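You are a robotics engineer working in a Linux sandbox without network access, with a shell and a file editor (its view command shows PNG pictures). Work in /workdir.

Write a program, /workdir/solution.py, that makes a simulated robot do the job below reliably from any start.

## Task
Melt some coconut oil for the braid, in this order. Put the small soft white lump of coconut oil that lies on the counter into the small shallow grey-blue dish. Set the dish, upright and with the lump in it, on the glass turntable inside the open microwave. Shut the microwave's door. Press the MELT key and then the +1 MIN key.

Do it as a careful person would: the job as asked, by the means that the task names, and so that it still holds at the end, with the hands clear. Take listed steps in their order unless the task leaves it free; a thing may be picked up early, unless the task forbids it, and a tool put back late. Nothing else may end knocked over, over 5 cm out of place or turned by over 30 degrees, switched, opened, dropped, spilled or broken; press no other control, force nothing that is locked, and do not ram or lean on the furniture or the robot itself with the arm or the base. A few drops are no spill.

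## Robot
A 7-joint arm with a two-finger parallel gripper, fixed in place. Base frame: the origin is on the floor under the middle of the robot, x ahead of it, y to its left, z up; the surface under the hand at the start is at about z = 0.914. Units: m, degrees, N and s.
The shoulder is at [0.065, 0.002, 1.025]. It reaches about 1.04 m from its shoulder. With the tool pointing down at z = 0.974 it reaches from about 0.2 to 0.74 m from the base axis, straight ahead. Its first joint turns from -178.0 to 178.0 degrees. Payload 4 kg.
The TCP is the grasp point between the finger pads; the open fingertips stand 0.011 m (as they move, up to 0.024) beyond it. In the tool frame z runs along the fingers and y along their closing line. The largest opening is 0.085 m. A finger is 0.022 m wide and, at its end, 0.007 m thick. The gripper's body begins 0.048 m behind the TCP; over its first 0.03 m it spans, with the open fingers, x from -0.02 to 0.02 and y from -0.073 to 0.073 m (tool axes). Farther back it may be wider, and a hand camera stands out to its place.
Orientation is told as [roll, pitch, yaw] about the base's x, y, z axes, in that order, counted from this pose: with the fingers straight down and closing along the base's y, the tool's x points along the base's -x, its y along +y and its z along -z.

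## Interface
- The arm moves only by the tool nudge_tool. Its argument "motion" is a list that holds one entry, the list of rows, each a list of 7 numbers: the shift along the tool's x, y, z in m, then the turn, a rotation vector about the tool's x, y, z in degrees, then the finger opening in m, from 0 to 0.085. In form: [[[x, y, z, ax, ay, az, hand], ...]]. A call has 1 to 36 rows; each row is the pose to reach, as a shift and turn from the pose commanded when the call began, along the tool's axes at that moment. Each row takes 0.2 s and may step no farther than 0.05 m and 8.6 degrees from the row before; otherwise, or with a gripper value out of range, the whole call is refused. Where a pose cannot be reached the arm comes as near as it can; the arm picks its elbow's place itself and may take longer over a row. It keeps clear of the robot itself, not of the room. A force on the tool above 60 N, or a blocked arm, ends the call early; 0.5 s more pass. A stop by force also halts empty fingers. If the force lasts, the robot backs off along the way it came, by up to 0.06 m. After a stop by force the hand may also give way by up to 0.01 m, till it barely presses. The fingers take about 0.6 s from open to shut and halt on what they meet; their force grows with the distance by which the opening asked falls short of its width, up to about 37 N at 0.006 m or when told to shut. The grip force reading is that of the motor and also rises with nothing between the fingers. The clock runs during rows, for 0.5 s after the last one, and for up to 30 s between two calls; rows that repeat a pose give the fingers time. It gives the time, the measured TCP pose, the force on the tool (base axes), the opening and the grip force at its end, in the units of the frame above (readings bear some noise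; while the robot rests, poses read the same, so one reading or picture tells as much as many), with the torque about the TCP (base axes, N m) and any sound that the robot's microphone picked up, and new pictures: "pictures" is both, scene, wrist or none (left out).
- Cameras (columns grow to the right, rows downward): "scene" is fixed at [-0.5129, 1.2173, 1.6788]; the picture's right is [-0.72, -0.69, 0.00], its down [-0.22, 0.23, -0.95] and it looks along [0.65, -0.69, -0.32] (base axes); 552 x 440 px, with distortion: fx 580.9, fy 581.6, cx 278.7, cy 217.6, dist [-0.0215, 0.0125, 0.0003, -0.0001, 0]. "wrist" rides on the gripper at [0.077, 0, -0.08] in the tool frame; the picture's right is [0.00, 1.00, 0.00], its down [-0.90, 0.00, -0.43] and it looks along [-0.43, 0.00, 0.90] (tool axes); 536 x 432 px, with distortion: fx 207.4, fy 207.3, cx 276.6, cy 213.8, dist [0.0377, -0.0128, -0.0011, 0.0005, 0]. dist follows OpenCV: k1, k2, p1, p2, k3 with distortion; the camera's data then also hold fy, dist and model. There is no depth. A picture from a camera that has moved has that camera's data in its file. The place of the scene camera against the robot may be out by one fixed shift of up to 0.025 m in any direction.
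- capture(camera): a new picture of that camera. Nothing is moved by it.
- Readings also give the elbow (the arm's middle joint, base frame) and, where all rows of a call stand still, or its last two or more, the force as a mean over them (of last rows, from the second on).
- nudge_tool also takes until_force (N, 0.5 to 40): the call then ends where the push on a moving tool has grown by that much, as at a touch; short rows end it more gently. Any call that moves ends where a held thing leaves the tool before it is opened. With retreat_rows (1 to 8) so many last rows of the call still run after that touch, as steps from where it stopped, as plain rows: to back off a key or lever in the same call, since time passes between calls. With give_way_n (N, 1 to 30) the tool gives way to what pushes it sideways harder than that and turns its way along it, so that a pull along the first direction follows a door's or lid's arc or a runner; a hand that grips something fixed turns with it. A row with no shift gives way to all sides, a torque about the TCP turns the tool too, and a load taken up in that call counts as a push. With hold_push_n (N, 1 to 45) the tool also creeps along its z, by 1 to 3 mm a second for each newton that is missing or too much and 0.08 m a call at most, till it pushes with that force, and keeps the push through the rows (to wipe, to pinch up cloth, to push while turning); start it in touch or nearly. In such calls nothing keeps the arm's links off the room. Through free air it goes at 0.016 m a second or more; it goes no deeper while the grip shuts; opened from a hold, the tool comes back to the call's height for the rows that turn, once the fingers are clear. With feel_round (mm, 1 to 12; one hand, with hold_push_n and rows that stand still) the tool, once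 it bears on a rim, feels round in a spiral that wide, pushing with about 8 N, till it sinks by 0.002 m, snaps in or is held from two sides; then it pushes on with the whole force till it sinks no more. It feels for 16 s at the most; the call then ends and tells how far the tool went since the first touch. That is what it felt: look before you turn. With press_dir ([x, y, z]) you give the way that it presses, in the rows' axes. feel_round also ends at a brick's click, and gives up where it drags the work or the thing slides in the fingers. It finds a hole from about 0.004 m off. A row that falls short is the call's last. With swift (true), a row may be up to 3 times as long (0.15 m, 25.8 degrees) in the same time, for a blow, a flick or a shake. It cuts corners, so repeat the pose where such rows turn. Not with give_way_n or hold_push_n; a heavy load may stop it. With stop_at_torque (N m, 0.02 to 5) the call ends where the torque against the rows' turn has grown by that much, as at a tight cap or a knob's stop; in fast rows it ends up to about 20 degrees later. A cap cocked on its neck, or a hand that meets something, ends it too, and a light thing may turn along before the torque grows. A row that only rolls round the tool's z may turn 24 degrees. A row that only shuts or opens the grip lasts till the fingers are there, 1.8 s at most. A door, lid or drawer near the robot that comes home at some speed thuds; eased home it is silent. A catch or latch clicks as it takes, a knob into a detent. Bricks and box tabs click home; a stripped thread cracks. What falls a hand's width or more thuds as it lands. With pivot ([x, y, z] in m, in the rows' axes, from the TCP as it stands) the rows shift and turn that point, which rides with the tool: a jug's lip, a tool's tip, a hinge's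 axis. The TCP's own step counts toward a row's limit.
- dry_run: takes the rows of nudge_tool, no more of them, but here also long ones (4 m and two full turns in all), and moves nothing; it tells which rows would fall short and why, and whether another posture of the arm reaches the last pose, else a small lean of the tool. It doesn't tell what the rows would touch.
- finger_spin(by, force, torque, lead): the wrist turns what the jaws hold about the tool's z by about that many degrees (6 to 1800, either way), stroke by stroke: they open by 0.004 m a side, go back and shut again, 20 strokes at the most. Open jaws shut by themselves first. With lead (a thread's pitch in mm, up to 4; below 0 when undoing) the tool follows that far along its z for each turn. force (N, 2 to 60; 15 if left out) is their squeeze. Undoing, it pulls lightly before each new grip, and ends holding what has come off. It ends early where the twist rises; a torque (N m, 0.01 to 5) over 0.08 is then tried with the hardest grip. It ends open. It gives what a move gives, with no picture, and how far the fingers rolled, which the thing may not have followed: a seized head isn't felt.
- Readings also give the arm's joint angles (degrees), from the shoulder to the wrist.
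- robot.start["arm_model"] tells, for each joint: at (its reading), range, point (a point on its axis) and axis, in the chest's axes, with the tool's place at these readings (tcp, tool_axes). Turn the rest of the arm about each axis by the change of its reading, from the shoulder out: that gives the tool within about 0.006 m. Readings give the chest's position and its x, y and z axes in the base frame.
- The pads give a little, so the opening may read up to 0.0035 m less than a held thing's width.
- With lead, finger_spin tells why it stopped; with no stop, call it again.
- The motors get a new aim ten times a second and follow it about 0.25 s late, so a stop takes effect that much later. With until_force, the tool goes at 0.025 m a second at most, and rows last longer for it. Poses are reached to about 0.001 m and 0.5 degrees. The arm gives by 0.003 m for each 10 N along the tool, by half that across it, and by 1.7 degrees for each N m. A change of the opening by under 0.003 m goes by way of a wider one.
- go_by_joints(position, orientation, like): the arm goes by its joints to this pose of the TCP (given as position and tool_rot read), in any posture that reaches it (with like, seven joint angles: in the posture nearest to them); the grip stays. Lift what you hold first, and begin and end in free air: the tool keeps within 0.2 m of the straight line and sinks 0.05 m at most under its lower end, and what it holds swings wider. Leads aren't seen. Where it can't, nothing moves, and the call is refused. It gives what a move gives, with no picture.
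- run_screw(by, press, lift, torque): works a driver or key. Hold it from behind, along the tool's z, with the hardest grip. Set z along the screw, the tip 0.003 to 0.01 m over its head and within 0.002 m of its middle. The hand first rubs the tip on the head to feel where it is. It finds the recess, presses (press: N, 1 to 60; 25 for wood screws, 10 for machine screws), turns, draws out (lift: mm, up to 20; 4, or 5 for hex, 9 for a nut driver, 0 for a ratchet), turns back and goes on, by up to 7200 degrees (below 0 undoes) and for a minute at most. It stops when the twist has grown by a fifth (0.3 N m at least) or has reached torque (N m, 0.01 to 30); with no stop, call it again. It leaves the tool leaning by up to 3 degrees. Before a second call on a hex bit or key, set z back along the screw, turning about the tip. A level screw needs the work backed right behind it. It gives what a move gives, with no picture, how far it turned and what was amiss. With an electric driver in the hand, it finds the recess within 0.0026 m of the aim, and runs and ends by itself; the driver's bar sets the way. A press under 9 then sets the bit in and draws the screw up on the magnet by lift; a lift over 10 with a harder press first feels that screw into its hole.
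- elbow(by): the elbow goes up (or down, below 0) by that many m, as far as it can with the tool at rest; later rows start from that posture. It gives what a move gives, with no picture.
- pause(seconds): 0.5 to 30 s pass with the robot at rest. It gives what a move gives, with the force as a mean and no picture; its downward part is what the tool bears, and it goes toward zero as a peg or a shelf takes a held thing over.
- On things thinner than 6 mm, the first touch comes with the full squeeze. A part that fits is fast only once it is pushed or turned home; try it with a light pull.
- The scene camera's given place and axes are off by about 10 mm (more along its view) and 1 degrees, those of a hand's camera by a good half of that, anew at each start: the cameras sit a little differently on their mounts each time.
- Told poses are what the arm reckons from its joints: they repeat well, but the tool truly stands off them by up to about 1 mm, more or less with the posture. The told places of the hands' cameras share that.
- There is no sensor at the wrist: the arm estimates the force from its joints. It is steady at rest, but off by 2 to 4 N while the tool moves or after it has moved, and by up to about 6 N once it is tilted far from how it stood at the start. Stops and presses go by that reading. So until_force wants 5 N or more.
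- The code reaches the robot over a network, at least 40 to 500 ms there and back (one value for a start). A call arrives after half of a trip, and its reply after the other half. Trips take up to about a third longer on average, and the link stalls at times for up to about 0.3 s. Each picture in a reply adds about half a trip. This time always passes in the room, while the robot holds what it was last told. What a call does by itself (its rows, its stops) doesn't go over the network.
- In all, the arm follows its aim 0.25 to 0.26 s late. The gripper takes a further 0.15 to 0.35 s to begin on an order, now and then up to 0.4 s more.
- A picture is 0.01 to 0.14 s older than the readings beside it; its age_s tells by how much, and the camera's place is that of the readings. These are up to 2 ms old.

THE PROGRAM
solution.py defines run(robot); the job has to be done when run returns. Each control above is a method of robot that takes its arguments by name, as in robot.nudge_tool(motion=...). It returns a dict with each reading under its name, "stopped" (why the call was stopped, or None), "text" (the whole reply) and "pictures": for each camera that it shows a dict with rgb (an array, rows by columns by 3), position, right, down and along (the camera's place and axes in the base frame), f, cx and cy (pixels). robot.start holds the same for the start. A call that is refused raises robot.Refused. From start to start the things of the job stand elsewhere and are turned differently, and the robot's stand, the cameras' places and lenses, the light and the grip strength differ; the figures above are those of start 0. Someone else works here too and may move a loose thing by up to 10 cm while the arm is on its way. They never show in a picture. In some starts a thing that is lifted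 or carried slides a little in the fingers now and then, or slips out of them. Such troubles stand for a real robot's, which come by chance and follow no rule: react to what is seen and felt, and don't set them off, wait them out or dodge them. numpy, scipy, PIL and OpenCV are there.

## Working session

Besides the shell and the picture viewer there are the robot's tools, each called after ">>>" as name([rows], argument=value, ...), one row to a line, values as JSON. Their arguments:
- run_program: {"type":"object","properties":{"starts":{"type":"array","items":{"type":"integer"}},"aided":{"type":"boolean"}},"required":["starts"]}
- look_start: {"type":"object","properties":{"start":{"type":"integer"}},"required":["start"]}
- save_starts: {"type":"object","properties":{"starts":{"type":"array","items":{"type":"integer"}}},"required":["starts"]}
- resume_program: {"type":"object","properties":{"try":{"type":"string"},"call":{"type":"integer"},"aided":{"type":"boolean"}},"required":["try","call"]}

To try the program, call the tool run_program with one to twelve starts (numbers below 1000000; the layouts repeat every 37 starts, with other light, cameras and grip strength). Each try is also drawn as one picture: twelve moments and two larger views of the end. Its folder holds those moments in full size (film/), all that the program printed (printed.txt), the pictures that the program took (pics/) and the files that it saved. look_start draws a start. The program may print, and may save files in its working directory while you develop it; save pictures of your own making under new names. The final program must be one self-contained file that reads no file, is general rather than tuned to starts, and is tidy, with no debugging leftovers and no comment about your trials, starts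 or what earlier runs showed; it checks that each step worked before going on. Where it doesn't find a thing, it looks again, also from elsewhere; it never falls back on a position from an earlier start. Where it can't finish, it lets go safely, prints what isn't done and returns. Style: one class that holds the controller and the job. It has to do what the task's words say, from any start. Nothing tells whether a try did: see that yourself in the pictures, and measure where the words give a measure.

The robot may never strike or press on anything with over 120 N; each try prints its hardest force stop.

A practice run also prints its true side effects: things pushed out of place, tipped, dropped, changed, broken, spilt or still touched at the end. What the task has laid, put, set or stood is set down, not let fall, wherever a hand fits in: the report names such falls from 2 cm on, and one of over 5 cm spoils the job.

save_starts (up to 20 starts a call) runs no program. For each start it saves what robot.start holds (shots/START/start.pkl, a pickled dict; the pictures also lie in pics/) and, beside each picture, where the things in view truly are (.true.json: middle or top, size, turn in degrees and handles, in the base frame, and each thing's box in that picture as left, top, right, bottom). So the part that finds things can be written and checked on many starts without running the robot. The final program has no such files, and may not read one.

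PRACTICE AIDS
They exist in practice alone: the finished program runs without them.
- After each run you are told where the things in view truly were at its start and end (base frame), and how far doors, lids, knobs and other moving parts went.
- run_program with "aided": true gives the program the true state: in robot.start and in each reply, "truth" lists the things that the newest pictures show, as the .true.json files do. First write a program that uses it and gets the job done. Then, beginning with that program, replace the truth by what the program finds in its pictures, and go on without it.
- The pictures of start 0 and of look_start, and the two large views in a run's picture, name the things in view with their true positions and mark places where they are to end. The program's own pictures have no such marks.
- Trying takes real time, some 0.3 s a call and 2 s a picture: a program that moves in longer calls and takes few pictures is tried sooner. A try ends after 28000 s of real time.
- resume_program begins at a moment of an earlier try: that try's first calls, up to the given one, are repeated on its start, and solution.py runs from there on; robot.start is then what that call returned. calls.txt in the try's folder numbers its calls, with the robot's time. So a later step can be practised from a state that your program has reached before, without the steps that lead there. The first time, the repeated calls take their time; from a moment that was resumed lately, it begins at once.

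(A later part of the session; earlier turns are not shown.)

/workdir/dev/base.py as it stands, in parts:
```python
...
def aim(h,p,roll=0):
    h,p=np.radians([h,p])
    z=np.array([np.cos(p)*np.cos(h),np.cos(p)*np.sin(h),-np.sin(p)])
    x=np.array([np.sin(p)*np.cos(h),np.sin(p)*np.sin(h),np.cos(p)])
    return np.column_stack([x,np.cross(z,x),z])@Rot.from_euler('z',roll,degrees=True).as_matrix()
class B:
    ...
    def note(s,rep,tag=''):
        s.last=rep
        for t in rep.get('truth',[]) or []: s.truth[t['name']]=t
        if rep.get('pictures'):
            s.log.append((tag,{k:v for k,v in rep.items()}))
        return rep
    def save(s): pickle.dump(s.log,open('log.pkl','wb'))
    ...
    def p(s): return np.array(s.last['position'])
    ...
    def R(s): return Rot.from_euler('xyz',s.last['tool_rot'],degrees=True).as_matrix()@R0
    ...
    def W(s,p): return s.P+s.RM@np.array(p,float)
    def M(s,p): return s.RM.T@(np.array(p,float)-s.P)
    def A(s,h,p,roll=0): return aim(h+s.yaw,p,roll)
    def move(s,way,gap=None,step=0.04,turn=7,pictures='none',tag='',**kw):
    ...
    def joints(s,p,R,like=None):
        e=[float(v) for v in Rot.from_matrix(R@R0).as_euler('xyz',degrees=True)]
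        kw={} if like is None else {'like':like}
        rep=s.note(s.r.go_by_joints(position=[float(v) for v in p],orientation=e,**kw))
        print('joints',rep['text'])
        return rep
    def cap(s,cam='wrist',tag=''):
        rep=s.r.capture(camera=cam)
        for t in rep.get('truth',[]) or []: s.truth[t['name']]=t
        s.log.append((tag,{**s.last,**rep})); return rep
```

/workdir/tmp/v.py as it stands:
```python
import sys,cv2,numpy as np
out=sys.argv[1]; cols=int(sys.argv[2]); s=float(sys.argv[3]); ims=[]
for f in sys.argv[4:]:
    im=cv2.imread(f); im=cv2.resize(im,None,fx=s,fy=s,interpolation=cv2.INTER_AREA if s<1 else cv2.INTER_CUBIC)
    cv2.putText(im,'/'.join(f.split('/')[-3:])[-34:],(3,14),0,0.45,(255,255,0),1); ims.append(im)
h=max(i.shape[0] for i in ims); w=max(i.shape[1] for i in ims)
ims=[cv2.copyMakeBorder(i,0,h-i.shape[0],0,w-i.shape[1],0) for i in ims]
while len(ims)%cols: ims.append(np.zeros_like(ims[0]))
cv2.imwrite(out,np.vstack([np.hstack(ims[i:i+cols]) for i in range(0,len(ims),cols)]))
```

View /workdir/tmp/a.png

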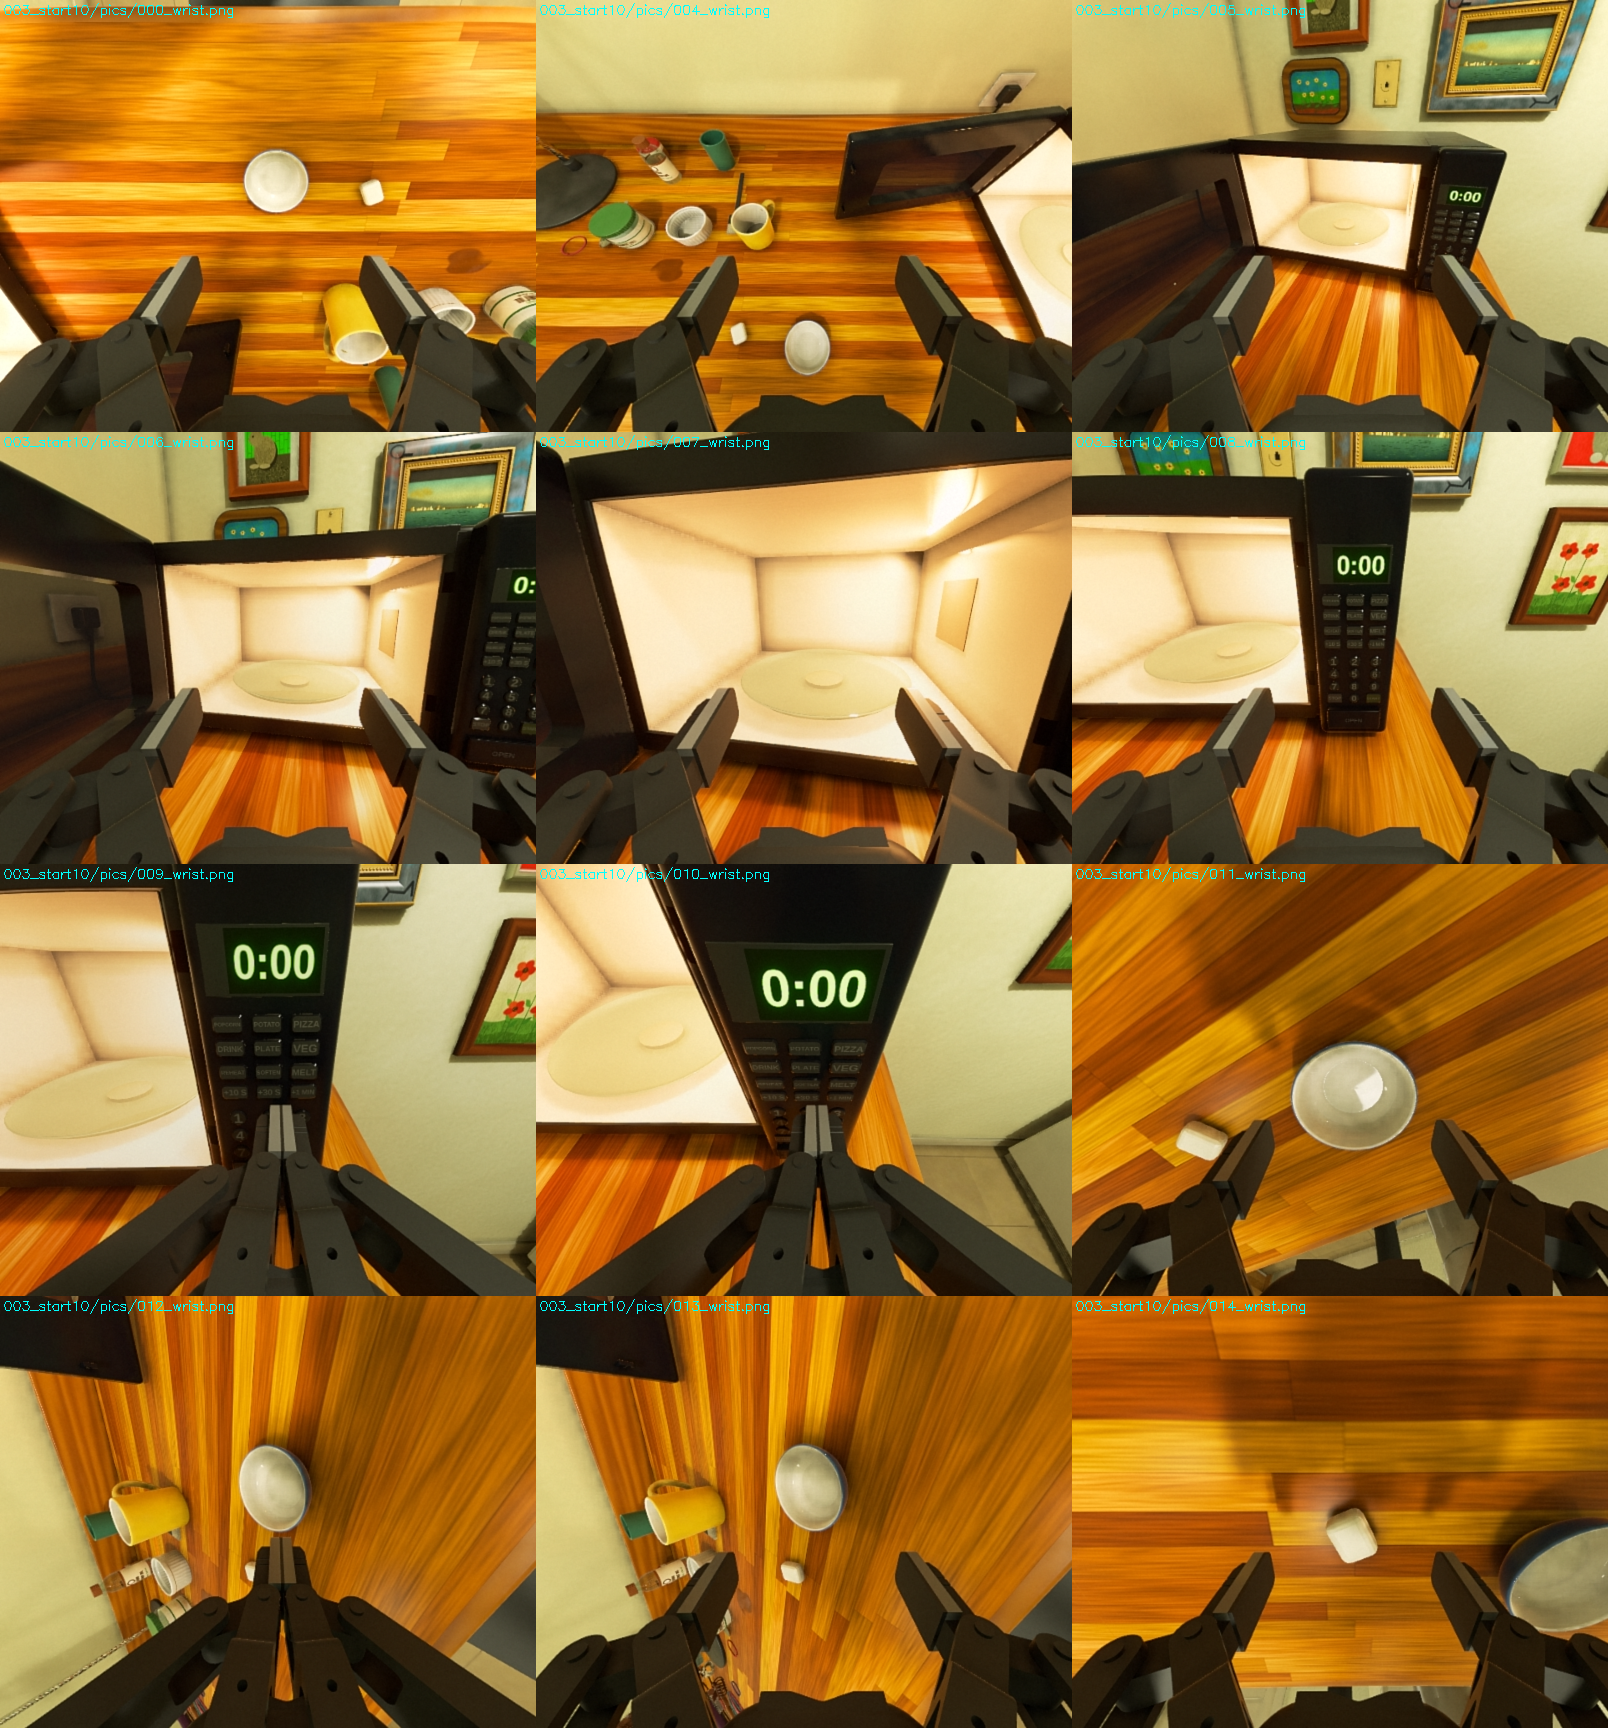

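```bash
cd /workdir; python3 tmp/v.py tmp/a.png 3 1 runs/003_start10/pics/00[5-9]_scene.png runs/003_start10/pics/012_scene.png; python3 - <<'E'
import cv2,numpy as np
def crop(f,x,y,r,s=8):
    im=cv2.imread(f)[y-r:y+r,x-r:x+r]; return cv2.resize(im,(480,480),interpolation=cv2.INTER_CUBIC)
a=[crop('shots/14/pics/000_scene.png',270,360,32),crop('shots/4/pics/000_scene.png',297,328,28),crop('shots/34/pics/000_scene.png',191,340,28)]
b=[crop('shots/14/pics/000_scene.png',140,170,80),crop('shots/4/pics/000_scene.png',335,180,80),crop('shots/29/pics/000_scene.png',395,230,95)]
cv2.imwrite('tmp/b.png',np.vstack([np.hstack(a),np.hstack(b)]))
E
```

```text
(no output)
```

View /workdir/tmp/a.png

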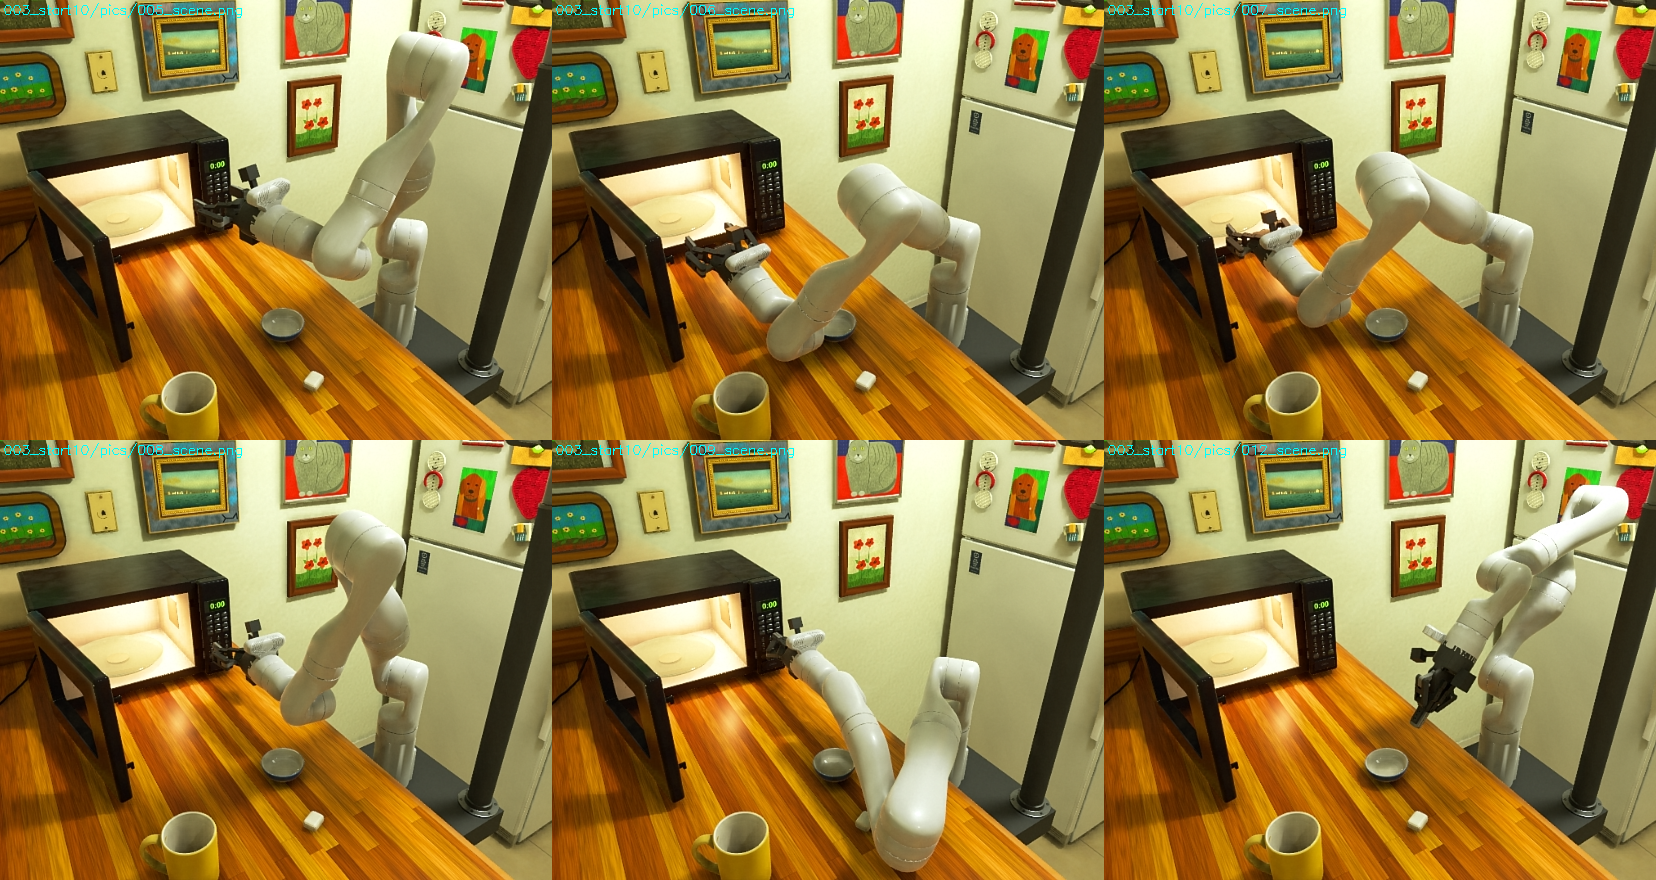

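View /workdir/tmp/b.png

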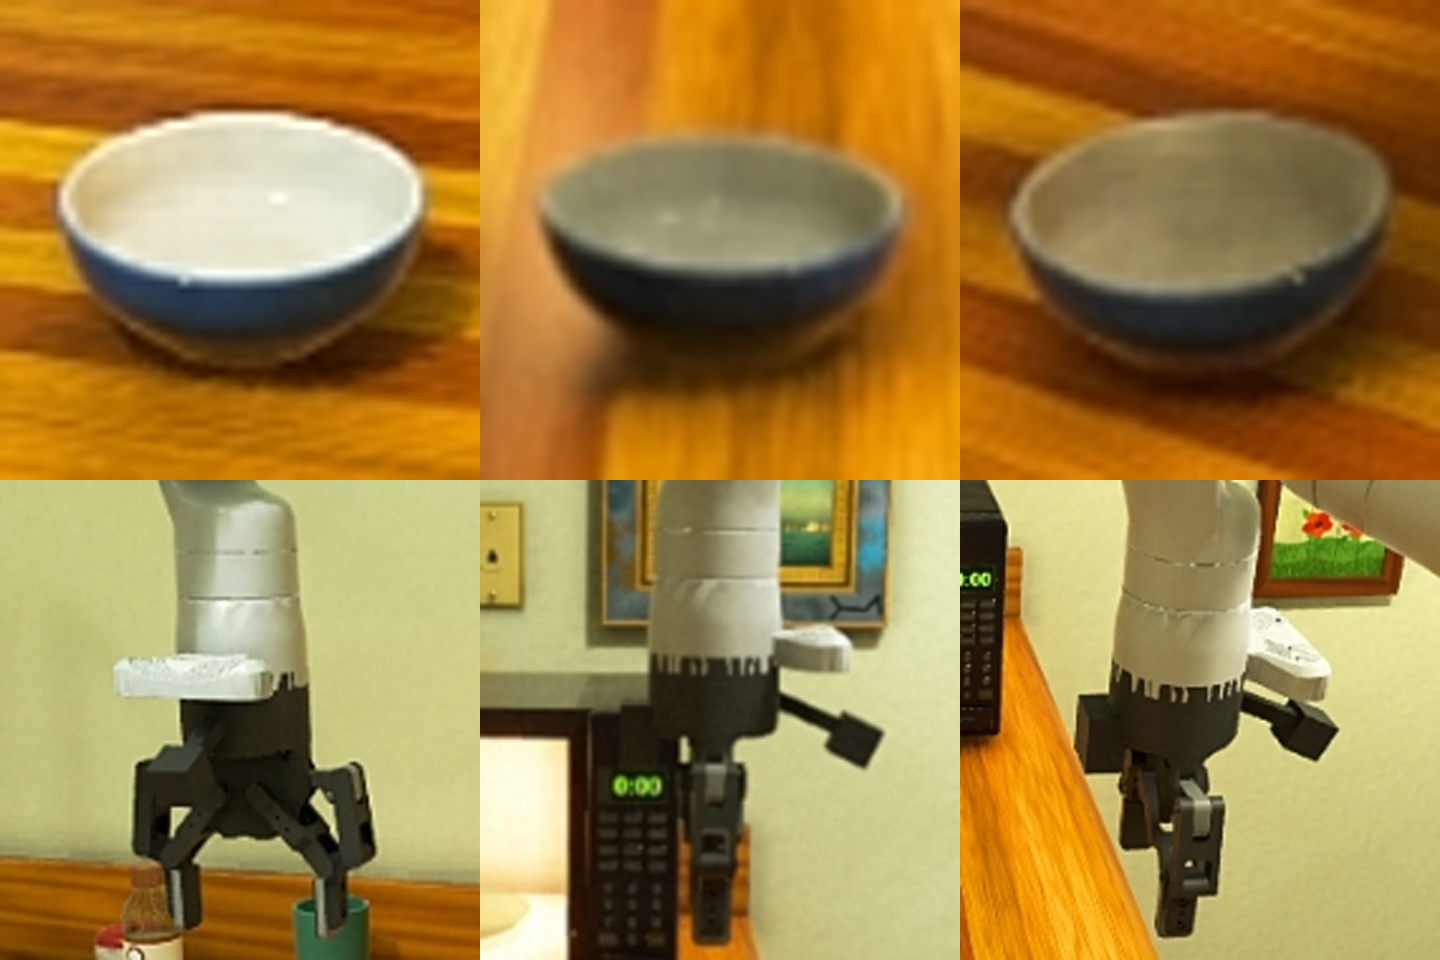

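```bash
cd /workdir; cat > tmp/geo.py <<'E'
import pickle,numpy as np,cv2
from scipy.spatial.transform import Rotation as Rot
class Cam:
    def __init__(s,p,err=np.zeros(6)):
        s.rgb=p['rgb']; R=np.column_stack([p['right'],p['down'],p['along']]); R=Rot.from_matrix(R).as_matrix()
        s.o=np.array(p['position'])+R@err[:3]; s.R=R@Rot.from_rotvec(err[3:]).as_matrix()
        s.K=np.array([[p['f'],0,p['cx']],[0,p['fy'],p['cy']],[0,0,1]]); s.d=np.array(p['dist'],float)
    def proj(s,P):
        P=(np.atleast_2d(P)-s.o)@s.R
        return cv2.projectPoints(P,np.zeros(3),np.zeros(3),s.K,s.d)[0][:,0]
    def ray(s,uv):
        n=cv2.undistortPoints(np.array(uv,float).reshape(-1,1,2),s.K,s.d)[:,0]
        return np.column_stack([n,np.ones(len(n))])@s.R.T
    def plane(s,uv,n,d):
        r=s.ray(uv); return s.o+r*((d-s.o@n)/(r@n))[:,None]
def frame(truth):
    d=[t for t in truth if t['name']=='microwave door'][0]; P=np.array(d['pivot']); c=np.array(d['centre'])-P
    a=np.degrees(np.arctan2(c[1],c[0])); yaw=(round((a-190.3)/45)*45+180)%360-180
    return P,Rot.from_euler('z',yaw,degrees=True).as_matrix()
def inM(p,P,RM):
    q=dict(p); q['position']=RM.T@(p['position']-P)
    for k in('right','down','along'): q[k]=RM.T@p[k]
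    return q
E
cat > tmp/m1.py <<'E'
import sys; sys.path.insert(0,'tmp')
from geo import *
from scipy.optimize import least_squares
L=pickle.load(open('runs/003_start10/log.pkl','rb'))
P,RM=frame(L[0][1]['truth'])
V={t:inM(r['pictures']['wrist'],P,RM) for t,r in L}
print([k for k in L[2][1].keys()])
for t in L[6][1]['truth']: 
    if 'key' in t['name'] and t['name'][:3] in('mel','one','piz'): print(t)
def sub(tag,pts):
    g=cv2.cvtColor(V[tag]['rgb'],cv2.COLOR_RGB2GRAY)
    return cv2.cornerSubPix(g,np.array(pts,np.float32),(4,4),(-1,-1),(3,30,0.01))
obs={'first':{0:(1052-536,122),2:(982-536,192)},
'front':{0:(1238-1072,153),1:(1426-1072,164),2:(1258-1072,248),3:(1406-1072,269)},
'front2':{0:(163,565-432),1:(443,556-432)},
'front3':{0:(592-536,500-432),2:(648-536,729-432)},
'keys':{1:(1291-1072,517-432),3:(1308-1072,704-432)},
'keys2':{3:(206,1156-864)}}
O=[]
for t,o in obs.items():
    s=sub(t,list(o.values()))
    for k,q in zip(o,s): O.append((t,k,q))
def res(x):
    xf,yl,yr,zb,zt=x[6:]
    C=np.array([[xf,yl,zt],[xf,yr,zt],[xf,yl,zb],[xf,yr,zb]])
    return np.concatenate([Cam(V[t],x[:6]).proj(C[k])[0]-q for t,k,q in O]+[x[:3]/0.005*0.3,x[3:6]/0.009*0.3])
r=least_squares(res,[0]*6+[0.01,-0.03,-0.33,0.95,1.14]); print(np.round(r.x,4),np.round(r.fun,1))
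e=r.x[:6]
c=Cam(V['front3'],e)
print('back',c.plane([(755-536,558-432),(919-536,552-432)],np.array([0,0,1.]),r.x[10]),c.plane([(762-536,650-432),(909-536,660-432)],np.array([0,0,1.]),r.x[9]))
print('plate',c.plane([(741-536,683-432),(830-536,720-432),(830-536,650-432),(805-536,681-432),(843-536,681-432)],np.array([0,0,1.]),0.96))
c=Cam(V['keys'],e)
print('panel',c.plane([(1305-1072,470-432),(1412-1072,470-432),(1322-1072,732-432),(1386-1072,732-432)],np.array([1.,0,0]),-0.011))
c=Cam(V['keys2'],e)
print('display',c.plane([(234,943-864),(316,943-864),(234,981-864),(314,981-864),(304,1072-864),(304,1092-864),(306,1024-864),(227,1024-864)],np.array([1.,0,0]),-0.013))
c=Cam(V['first'],e)
print('door',c.plane([(838-536,218),(848-536,134),(975-536,190)],np.array([0.174,-0.985,0]),0.0))
E
python3 tmp/m1.py
```

```text
['stopped', 'text', 'clock', 'position', 'tool_rot', 'wrist_force', 'moment', 'finger_gap', 'grip_force', 'joint angles', 'elbow', "joints allow a turn about the tool's z of", 'chest position', 'chest axes', 'truth', 'pictures']
{'name': 'melt key', 'centre': [0.303, -0.398, 1.064], 'handles': [[0.303, -0.396, 1.064]], 'moves': 'slides', 'axis': [0.0, -1.0, 0.0], 'now': -0.0, 'shut_open': [0.0, 0.002]}
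{'name': 'one minute key', 'centre': [0.303, -0.398, 1.05], 'handles': [[0.303, -0.396, 1.05]], 'moves': 'slides', 'axis': [0.0, -1.0, 0.0], 'now': -0.0, 'shut_open': [0.0, 0.002]}
{'name': 'one key', 'centre': [0.345, -0.398, 1.03], 'handles': [[0.345, -0.396, 1.03]], 'moves': 'slides', 'axis': [0.0, -1.0, 0.0], 'now': -0.0, 'shut_open': [0.0, 0.002]}
[ 6.0000e-03  3.4600e-02  1.7100e-02  1.7100e-02 -7.9000e-03  8.0000e-04
  2.6300e-02 -1.2600e-02 -3.4790e-01  9.1670e-01  1.1253e+00] [ 2.5  1.8 -1.7 -1.2  2.4  0.7 -6.1 -0.5  1.4  0.3  0.2 -0.1 -1.6  1.
  0.6 -0.5  0.6 -1.2 -2.3 -1.6 -0.7  0.8 -1.6 -3.4  5.3  3.9  0.4  2.1
  1.   0.6 -0.3  0. ]
back [[ 0.31059941 -0.01673461  1.1253339 ]
 [ 0.31976205 -0.34010481  1.1253339 ]] [[ 0.33681404 -0.00543016  0.91665427]
 [ 0.31066503 -0.34273233  0.91665427]]
plate [[ 0.05789284 -0.10637335  0.96      ]
 [ 0.0067254  -0.20775813  0.96      ]
 [ 0.20658468 -0.18799718  0.96      ]
 [ 0.07413978 -0.17352297  0.96      ]
 [ 0.08109004 -0.21471532  0.96      ]]
panel [[-0.011      -0.3735168   1.14984981]
 [-0.011      -0.44851259  1.14966922]
 [-0.011      -0.37237381  0.89870669]
 [-0.011      -0.44992977  0.89979888]]
display [[-0.013      -0.39516141  1.09544765]
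 [-0.013      -0.43382955  1.09508484]
 [-0.013      -0.3935555   1.07943434]
 [-0.013      -0.43406357  1.0790977 ]
 [-0.013      -0.43148505  1.02913336]
 [-0.013      -0.43213653  1.01524011]
 [-0.013      -0.43119083  1.05788628]
 [-0.013      -0.38759133  1.05816629]]
door [[-0.33831288 -0.05976288  0.86346897]
 [-0.35010039 -0.06184514  1.14782158]
 [ 0.03813755  0.00673699  0.9044769 ]]
```

```bash
cd /workdir; cat > dev/e2.py <<'E'
def run(robot):
    b=B(robot); b.frame()
    def look(p,h,pi,roll=0,tag='',gap=0.085,scene=False):
        b.move([(b.W(p),b.A(h,pi,roll))],gap=gap,tag=tag); b.note(robot.pause(seconds=0.8)); b.cap(tag=tag)
        if scene: b.cap('scene',tag+'S')
    try:
        b.move([(b.p*[0,0,0]+[0.42,0,1.25],None)],tag='up')
        b.joints([0.45,0,1.3],aim(0,35),like=[0,0,0,110,0,10,0])
        look([-0.35,-0.45,1.25],25,15,0,'a')
        look([-0.25,-0.33,1.2],15,15,30,'b')
        look([-0.22,-0.3,1.15],25,5,-25,'c')
        look([-0.15,-0.25,1.08],10,5,0,'d',scene=True)
        look([-0.12,-0.2,1.08],0,10,25,'e')
        look([-0.10,-0.33,1.08],20,10,0,'f')
        look([-0.10,-0.40,1.06],0,0,0,'g')
        look([-0.06,-0.41,1.05],0,5,0,'h')
        look([-0.06,-0.43,1.07],10,25,0,'i')
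        look([-0.06,-0.42,1.02],0,10,30,'j')
        look([-0.25,-0.3,1.1],70,5,0,'k')
        look([-0.42,-0.17,1.14],40,5,0,'l')
        look([-0.45,-0.12,1.2],20,20,0,'m')
        d=b.M(b.truth['melting dish']['centre'])
        look(d+[-0.02,-0.02,0.1],30,60,0,'n')
        look(d+[-0.04,0.0,0.08],10,50,-70,'o')
        look(d+[-0.06,0.0,0.05],10,30,-90,'p',gap=0.02)
        look(d+[0,0,0.1],100,90,0,'q')
        look(d+[0,0,0.05],10,90,0,'r')
    finally: b.save()
E
cat dev/base.py dev/e2.py > solution.py
```

```text
(no output)
```

>>> run_program(starts=[24,13], aided=true)

```text
start 24: the program ran to its end; ended at 94 s after 57 calls; force stops 0; side effects: none; picture: runs/004_start24/film.png
truly, at the start (base frame, m): coconut oil lump middle [0.389, 0.247, 0.922]; melting dish middle [0.578, 0.066, 0.929], turned -136.0 degrees; plate glass top [1.007, -0.16, 0.96], turned -135.0 degrees; microwave door middle [0.87, 0.184, 1.055], turned to 80.0 degrees (shut 0.0, open 100.0); mug middle [0.513, 0.28, 0.961], turned 15.0 degrees; pizza key middle [0.707, -0.209, 1.092], slid to -0.0 (shut 0.0, open 0.002); potato key middle [0.722, -0.194, 1.092], slid to -0.0 (shut 0.0, open 0.002); drink key middle [0.737, -0.179, 1.078], slid to -0.0 (shut 0.0, open 0.002); ten second key middle [0.737, -0.179, 1.05], slid to -0.0 (shut 0.0, open 0.002); start key middle [0.707, -0.209, 0.985], slid to -0.0 (shut 0.0, open 0.002); eight key middle [0.722, -0.194, 1.0], slid to -0.0 (shut 0.0, open 0.002); four key middle [0.737, -0.179, 1.016], slid to -0.0 (shut 0.0, open 0.002); zero key middle [0.722, -0.194, 0.985], slid to -0.0 (shut 0.0, open 0.002); seven key middle [0.737, -0.179, 1.0], slid to -0.0 (shut 0.0, open 0.002); stop key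 middle [0.737, -0.179, 0.985], slid to -0.0 (shut 0.0, open 0.002); door release button middle [0.721, -0.193, 0.956], slid to -0.0 (shut 0.0, open 0.005)
truly, at the end (base frame, m): coconut oil lump middle [0.389, 0.247, 0.922]; melting dish middle [0.578, 0.066, 0.929], turned -136.0 degrees; plate glass top [1.007, -0.16, 0.96], turned -135.0 degrees; microwave door middle [0.87, 0.184, 1.055], turned to 80.0 degrees (shut 0.0, open 100.0); mug middle [0.513, 0.28, 0.961], turned 15.0 degrees; oil brush middle [0.52, 0.4, 0.918], turned -132.0 degrees; oil dish middle [0.39, 0.404, 0.937], turned -135.0 degrees
truly, parts that move: microwave door turns from 0 (shut) to 100 (open) degrees: 80 at the start, 80 to 80 on the way, 80 at the end; pizza key slides from 0 (shut) to 2 (open) mm: -0 at the start, -0 to -0 on the way, -0 at the end; potato key slides from 0 (shut) to 2 (open) mm: -0 at the start, -0 to -0 on the way, -0 at the end; drink key slides from 0 (shut) to 2 (open) mm: -0 at the start, -0 to -0 on the way, -0 at the end; ten second key slides from 0 (shut) to 2 (open) mm: -0 at the start, -0 to -0 on the way, -0 at the end; start key slides from 0 (shut) to 2 (open) mm: -0 at the start, -0 to -0 on the way, -0 at the end; eight key slides from 0 (shut) to 2 (open) mm: -0 at the start, -0 to -0 on the way, -0 at the end; four key slides from 0 (shut) to 2 (open) mm: -0 at the start, -0 to -0 on the way, -0 at the end
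 [0.0001, 0.0003, 1.0249]
chest axes: [[1.0, 0.0, 0.0], [0.0, 1.0, 0.0], [0.0, 0.0, 1.0]]
a t 15.3 M [-0.3492 -0.4501  1.2493] err 1.0 0.3 J [-18.4, -27.8, -34.7, 125.7, 64.7, 29.4, -87.3] F [0.5, 0.8, -3.8] gap 0.0853 0.2 
b t 21.0 M [-0.2497 -0.3297  1.2003] err 0.5 0.3 J [17.3, 9.8, -16.2, 110.9, 92.0, 61.0, -146.9] F [-1.7, 1.7, -2.6] gap 0.0853 0.0 
c t 25.7 M [-0.2203 -0.3003  1.1501] err 0.4 0.2 J [15.5, 18.7, -10.4, 123.1, 125.9, 61.8, -122.3] F [-2.1, 2.5, -2.7] gap 0.0853 0.1 
d t 29.8 M [-0.1501 -0.25    1.0798] err 0.2 0.2 J [16.7, 39.8, -11.2, 102.0, 114.7, 73.2, -141.7] F [-0.9, 1.4, -2.6] gap 0.0853 0.1 
e t 34.3 M [-0.12   -0.2002  1.0794] err 0.6 0.2 J [17.4, 48.3, -14.4, 77.0, 100.5, 75.5, -147.4] F [-1.6, 1.5, -3.2] gap 0.0853 0.0 
f t 38.9 M [-0.1001 -0.3292  1.08  ] err 0.8 0.3 J [0.0, 29.3, -10.1, 116.5, 136.7, 55.4, -153.0] F [-0.1, 2.0, -0.6] gap 0.0853 0.2 
g t 43.4 M [-0.0999 -0.3992  1.0586] err 1.6 0.2 J [8.0, 40.3, -7.1, 116.5, 120.9, 81.6, -157.6] F [-1.6, -0.3, -3.2] gap 0.0853 0.0 
h t 46.7 M [-0.0604 -0.411   1.051 ] err 1.4 0.6 J [2.7, 39.0, -6.8, 113.4, 123.0, 72.9, -154.5] F [-2.3, 1.4, -3.3] gap 0.0853 0.2 
i t 50.4 M [-0.0588 -0.4297  1.0694] err 1.4 0.6 J [-9.6, 21.6, -8.4, 111.8, 113.8, 34.1, -130.5] F [-0.6, 0.9, -2.1] gap 0.0853 0.0 
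j t 54.5 M [-0.0604 -0.4202  1.021 ] err 1.1 0.3 J [-15.4, 43.6, -31.8, 113.7, 125.4, 81.4, -175.3] F [-1.7, 0.2, -4.2] gap 0.0853 0.1 
k t 60.4 M [-0.2492 -0.3004  1.101 ] err 1.3 0.4 J [-65.7, 66.3, -90.8, 130.3, 171.9, 38.4, -107.5] F [0.7, 0.7, -0.2] gap 0.0853 0.0 
l t 64.7 M [-0.4208 -0.1709  1.1402] err 1.2 0.3 J [6.3, 44.5, -69.9, 115.7, 127.5, 101.4, -123.6] F [-1.6, 0.6, -1.1] gap 0.0853 0.1 
m t 68.5 M [-0.4496 -0.1199  1.2007] err 0.8 0.5 J [29.4, 42.3, -55.8, 70.4, 101.5, 102.9, -101.8] F [-1.9, 0.1, -1.9] gap 0.0853 0.1 
n t 72.9 M [-0.3176 -0.3419  1.0293] err 0.4 0.5 J [-38.2, 38.3, -89.5, 105.2, 70.1, 72.2, -83.9] F [0.2, 0.9, 0.8] gap 0.0853 0.0 
o t 77.4 M [-0.3376 -0.3217  1.0085] err 0.5 0.3 J [-15.1, 41.1, -77.8, 105.1, 79.8, 88.0, -47.8] F [-1.7, 0.1, -3.5] gap 0.0853 0.0 
p t 81.3 M [-0.3581 -0.3209  0.9799] err 1.3 0.4 J [4.5, 45.5, -63.0, 117.7, 93.3, 99.2, -54.6] F [-1.0, 0.7, -0.8] gap 0.0196 0.1 
q t 86.0 M [-0.2982 -0.3212  1.0294] err 0.8 0.6 J [-25.0, 54.3, -87.0, 67.3, 55.6, 100.7, 10.9] F [0.9, -1.6, -0.1] gap 0.0853 0.0 
r t 91.6 M [-0.2975 -0.3217  0.9793] err 0.4 0.5 J [-24.1, 48.4, -68.3, 73.5, 44.1, 86.0, -74.6] F [0.7, -0.3, 0.2] gap 0.0853 0.0

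start 13: the program ran to its end; ended at 76 s after 57 calls; force stops 0; side effects: none; picture: runs/004_start13/film.png
truly, at the start (base frame, m): coconut oil lump middle [0.45, -0.1, 0.922]; melting dish middle [0.526, -0.383, 0.929], turned -89.0 degrees; microwave door middle [0.745, -0.486, 1.055], turned to 80.0 degrees (shut 0.0, open 100.0); coconut oil lid middle [0.67, 0.108, 0.991], turned -90.0 degrees; coconut oil jar middle [0.67, 0.108, 0.954], turned -90.0 degrees; teaspoon middle [0.7, 0.173, 0.921], turned -176.0 degrees; oil dish middle [0.68, -0.032, 0.937], turned 180.0 degrees; elastic hair tie middle [0.639, 0.334, 0.916]; oil bottle cap middle [0.85, 0.078, 1.049], turned -100.0 degrees; mug middle [0.68, -0.207, 0.961], turned -30.0 degrees; hair lock middle [0.71, 0.407, 1.222]; top kitchen chest drawer middle [0.494, -0.096, 0.784], slid to 0.0 (shut 0.0, open 0.455); coconut oil bottle middle [0.85, 0.078, 0.984], turned -100.0 degrees; hair lock middle [0.71, 0.417, 1.218]; oil brush middle [0.77, -0.127, 0.918], turned -177.0 degrees; hair lock middle [0.71, 0.428, 1.214]
truly, at the end (base frame, m): coconut oil lump middle [0.45, -0.1, 0.922]; melting dish middle [0.526, -0.383, 0.929], turned -89.0 degrees; microwave door middle [0.745, -0.486, 1.055], turned to 80.0 degrees (shut 0.0, open 100.0); mug middle [0.68, -0.207, 0.961], turned -30.0 degrees; door release button middle [0.374, -0.646, 0.956], slid to -0.0 (shut 0.0, open 0.005); oil brush middle [0.77, -0.127, 0.918], turned -177.0 degrees; top kitchen chest drawer middle [0.494, -0.096, 0.784], slid to 0.0 (shut 0.0, open 0.455); oil dish middle [0.68, -0.032, 0.937], turned 180.0 degrees
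truly, parts that move: microwave door turns from 0 (shut) to 100 (open) degrees: 80 at the start, 80 to 80 on the way, 80 at the end; top kitchen chest drawer slides from 0 (shut) to 455 (open) mm: 0 at the start, 0 to 0 on the way, 0 at the end; door release button slides from 0 (shut) to 5 (open) mm: -0 at the start, -0 to -0 on the way, -0 at the end; melt key slides from 0 (shut) to 2 (open) mm: -0 at the start, -0 to -0 on the way, -0 at the end; one minute key slides from 0 (shut) to 2 (open) mm: -0 at the start, -0 to -0 on the way, -0 at the end; pizza key slides from 0 (shut) to 2 (open) mm: -0 at the start, -0 to -0 on the way, -0 at the end; potato key slides from 0 (shut) to 2 (open) mm: -0 at the start, -0 to -0 on the way, -0 at the end; popcorn key slides from 0 (shut) to 2 (open) mm: -0 at the start, -0 to -0 on the way, -0 at the end
ion: [-0.0, -0.0001, 1.0251]
chest axes: [[1.0, 0.0, 0.0], [0.0, 1.0, 0.0], [0.0, 0.0, 1.0]]
a t 14.8 M [-0.349  -0.4494  1.2501] err 1.2 0.5 J [-26.6, -22.0, -5.7, 127.4, 82.6, 41.1, -96.6] F [2.1, 0.6, -3.6] gap 0.0853 0.1 
b t 18.1 M [-0.2486 -0.3292  1.1992] err 1.8 0.4 J [-30.2, 9.3, -10.0, 111.6, 95.8, 53.3, -147.6] F [0.7, 1.7, -2.1] gap 0.0853 0.0 
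c t 22.1 M [-0.2211 -0.2998  1.1495] err 1.2 0.4 J [-32.3, 18.5, -3.8, 123.0, 134.2, 55.7, -127.3] F [2.6, 3.2, -2.0] gap 0.0853 0.0 
d t 25.4 M [-0.1497 -0.2494  1.0807] err 1.0 0.3 J [-30.4, 39.5, -5.7, 101.8, 118.3, 67.0, -144.3] F [1.9, 1.6, -1.8] gap 0.0853 0.0 
e t 28.7 M [-0.1194 -0.2006  1.0789] err 1.4 0.2 J [-29.8, 47.7, -9.6, 77.0, 100.3, 69.0, -147.9] F [0.7, 3.4, -2.1] gap 0.0853 0.0 
f t 32.0 M [-0.1008 -0.3301  1.0806] err 1.0 0.1 J [-49.9, 30.3, -8.1, 114.1, 143.7, 51.0, -155.7] F [2.7, 2.3, -3.5] gap 0.0853 0.1 
g t 34.9 M [-0.1006 -0.3992  1.0603] err 1.0 0.2 J [-41.7, 40.4, -4.8, 114.7, 126.2, 76.9, -157.9] F [3.1, 2.5, -3.1] gap 0.0853 0.0 
h t 37.5 M [-0.0606 -0.4093  1.0498] err 0.9 0.5 J [-46.5, 39.9, -4.5, 110.4, 127.5, 67.9, -154.9] F [1.2, 3.1, -0.3] gap 0.0853 0.0 
i t 40.5 M [-0.0594 -0.4292  1.0695] err 1.1 0.2 J [-57.0, 23.8, -4.2, 108.1, 119.3, 28.7, -132.8] F [2.8, 2.0, -2.5] gap 0.0853 0.0 
j t 44.0 M [-0.0596 -0.42    1.0199] err 0.4 0.1 J [-64.0, 43.6, -28.1, 110.8, 129.9, 74.6, -175.1] F [2.8, 2.2, -3.2] gap 0.0853 0.0 
k t 49.0 M [-0.2509 -0.3011  1.1004] err 1.5 0.4 J [-115.6, 70.2, -92.1, 125.0, 169.7, 28.5, -100.6] F [0.9, 1.4, -3.2] gap 0.0853 0.0 
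l t 52.7 M [-0.4198 -0.1702  1.1413] err 1.3 0.4 J [-47.6, 43.4, -71.7, 119.1, 130.5, 96.7, -124.1] F [1.8, 1.1, -3.5] gap 0.0853 0.0 
m t 55.7 M [-0.4499 -0.1201  1.2001] err 0.2 0.4 J [-24.6, 42.0, -62.7, 76.0, 104.2, 102.5, -102.1] F [1.4, 1.6, -2.3] gap 0.0853 0.2 
n t 59.2 M [-0.2967 -0.2708  1.0296] err 0.7 0.5 J [-76.3, 48.6, -87.5, 91.2, 77.6, 79.1, -76.0] F [2.2, 0.4, -0.2] gap 0.0853 0.1 
o t 63.0 M [-0.3176 -0.2504  1.0089] err 0.9 0.2 J [-59.4, 49.3, -77.0, 92.3, 87.4, 90.0, -37.8] F [0.4, 0.9, 0.3] gap 0.0853 0.0 
p t 66.2 M [-0.3361 -0.2512  0.9785] err 1.0 0.2 J [-46.2, 51.3, -63.2, 107.2, 103.1, 97.2, -42.5] F [0.9, 1.6, -0.2] gap 0.0197 0.0 
q t 70.1 M [-0.2775 -0.2516  1.0287] err 0.8 0.2 J [-59.8, 59.9, -83.6, 44.4, 64.0, 106.7, 23.2] F [0.5, -0.3, -1.0] gap 0.0853 0.0 
r t 74.9 M [-0.2775 -0.2508  0.9797] err 0.9 0.2 J [-61.3, 58.6, -71.5, 51.6, 54.6, 96.6, -67.1] F [0.8, -0.4, -0.8] gap 0.0853 0.1
```

```bash
cd /workdir; ls runs runs/004_start24/pics | head -60 | tr '\n' ' '; python3 tmp/v.py tmp/a.png 5 0.7 runs/004_start24/pics/*wrist.png
```

```text
runs: 003_start10 004_start13 004_start24  runs/004_start24/pics: 000_scene.json 000_scene.png 000_wrist.json 000_wrist.png 007_wrist.json 007_wrist.png 011_wrist.json 011_wrist.png 014_wrist.json 014_wrist.png 018_wrist.json 018_wrist.png 019_scene.json 019_scene.png 022_wrist.json 022_wrist.png 026_wrist.json 026_wrist.png 030_wrist.json 030_wrist.png 033_wrist.json 033_wrist.png 037_wrist.json 037_wrist.png 041_wrist.json 041_wrist.png 045_wrist.json 045_wrist.png 048_wrist.json 048_wrist.png 052_wrist.json 052_wrist.png 056_wrist.json 056_wrist.png 059_wrist.json 059_wrist.png 063_wrist.json 063_wrist.png 067_wrist.json 067_wrist.png 071_wrist.json 071_wrist.png 
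```

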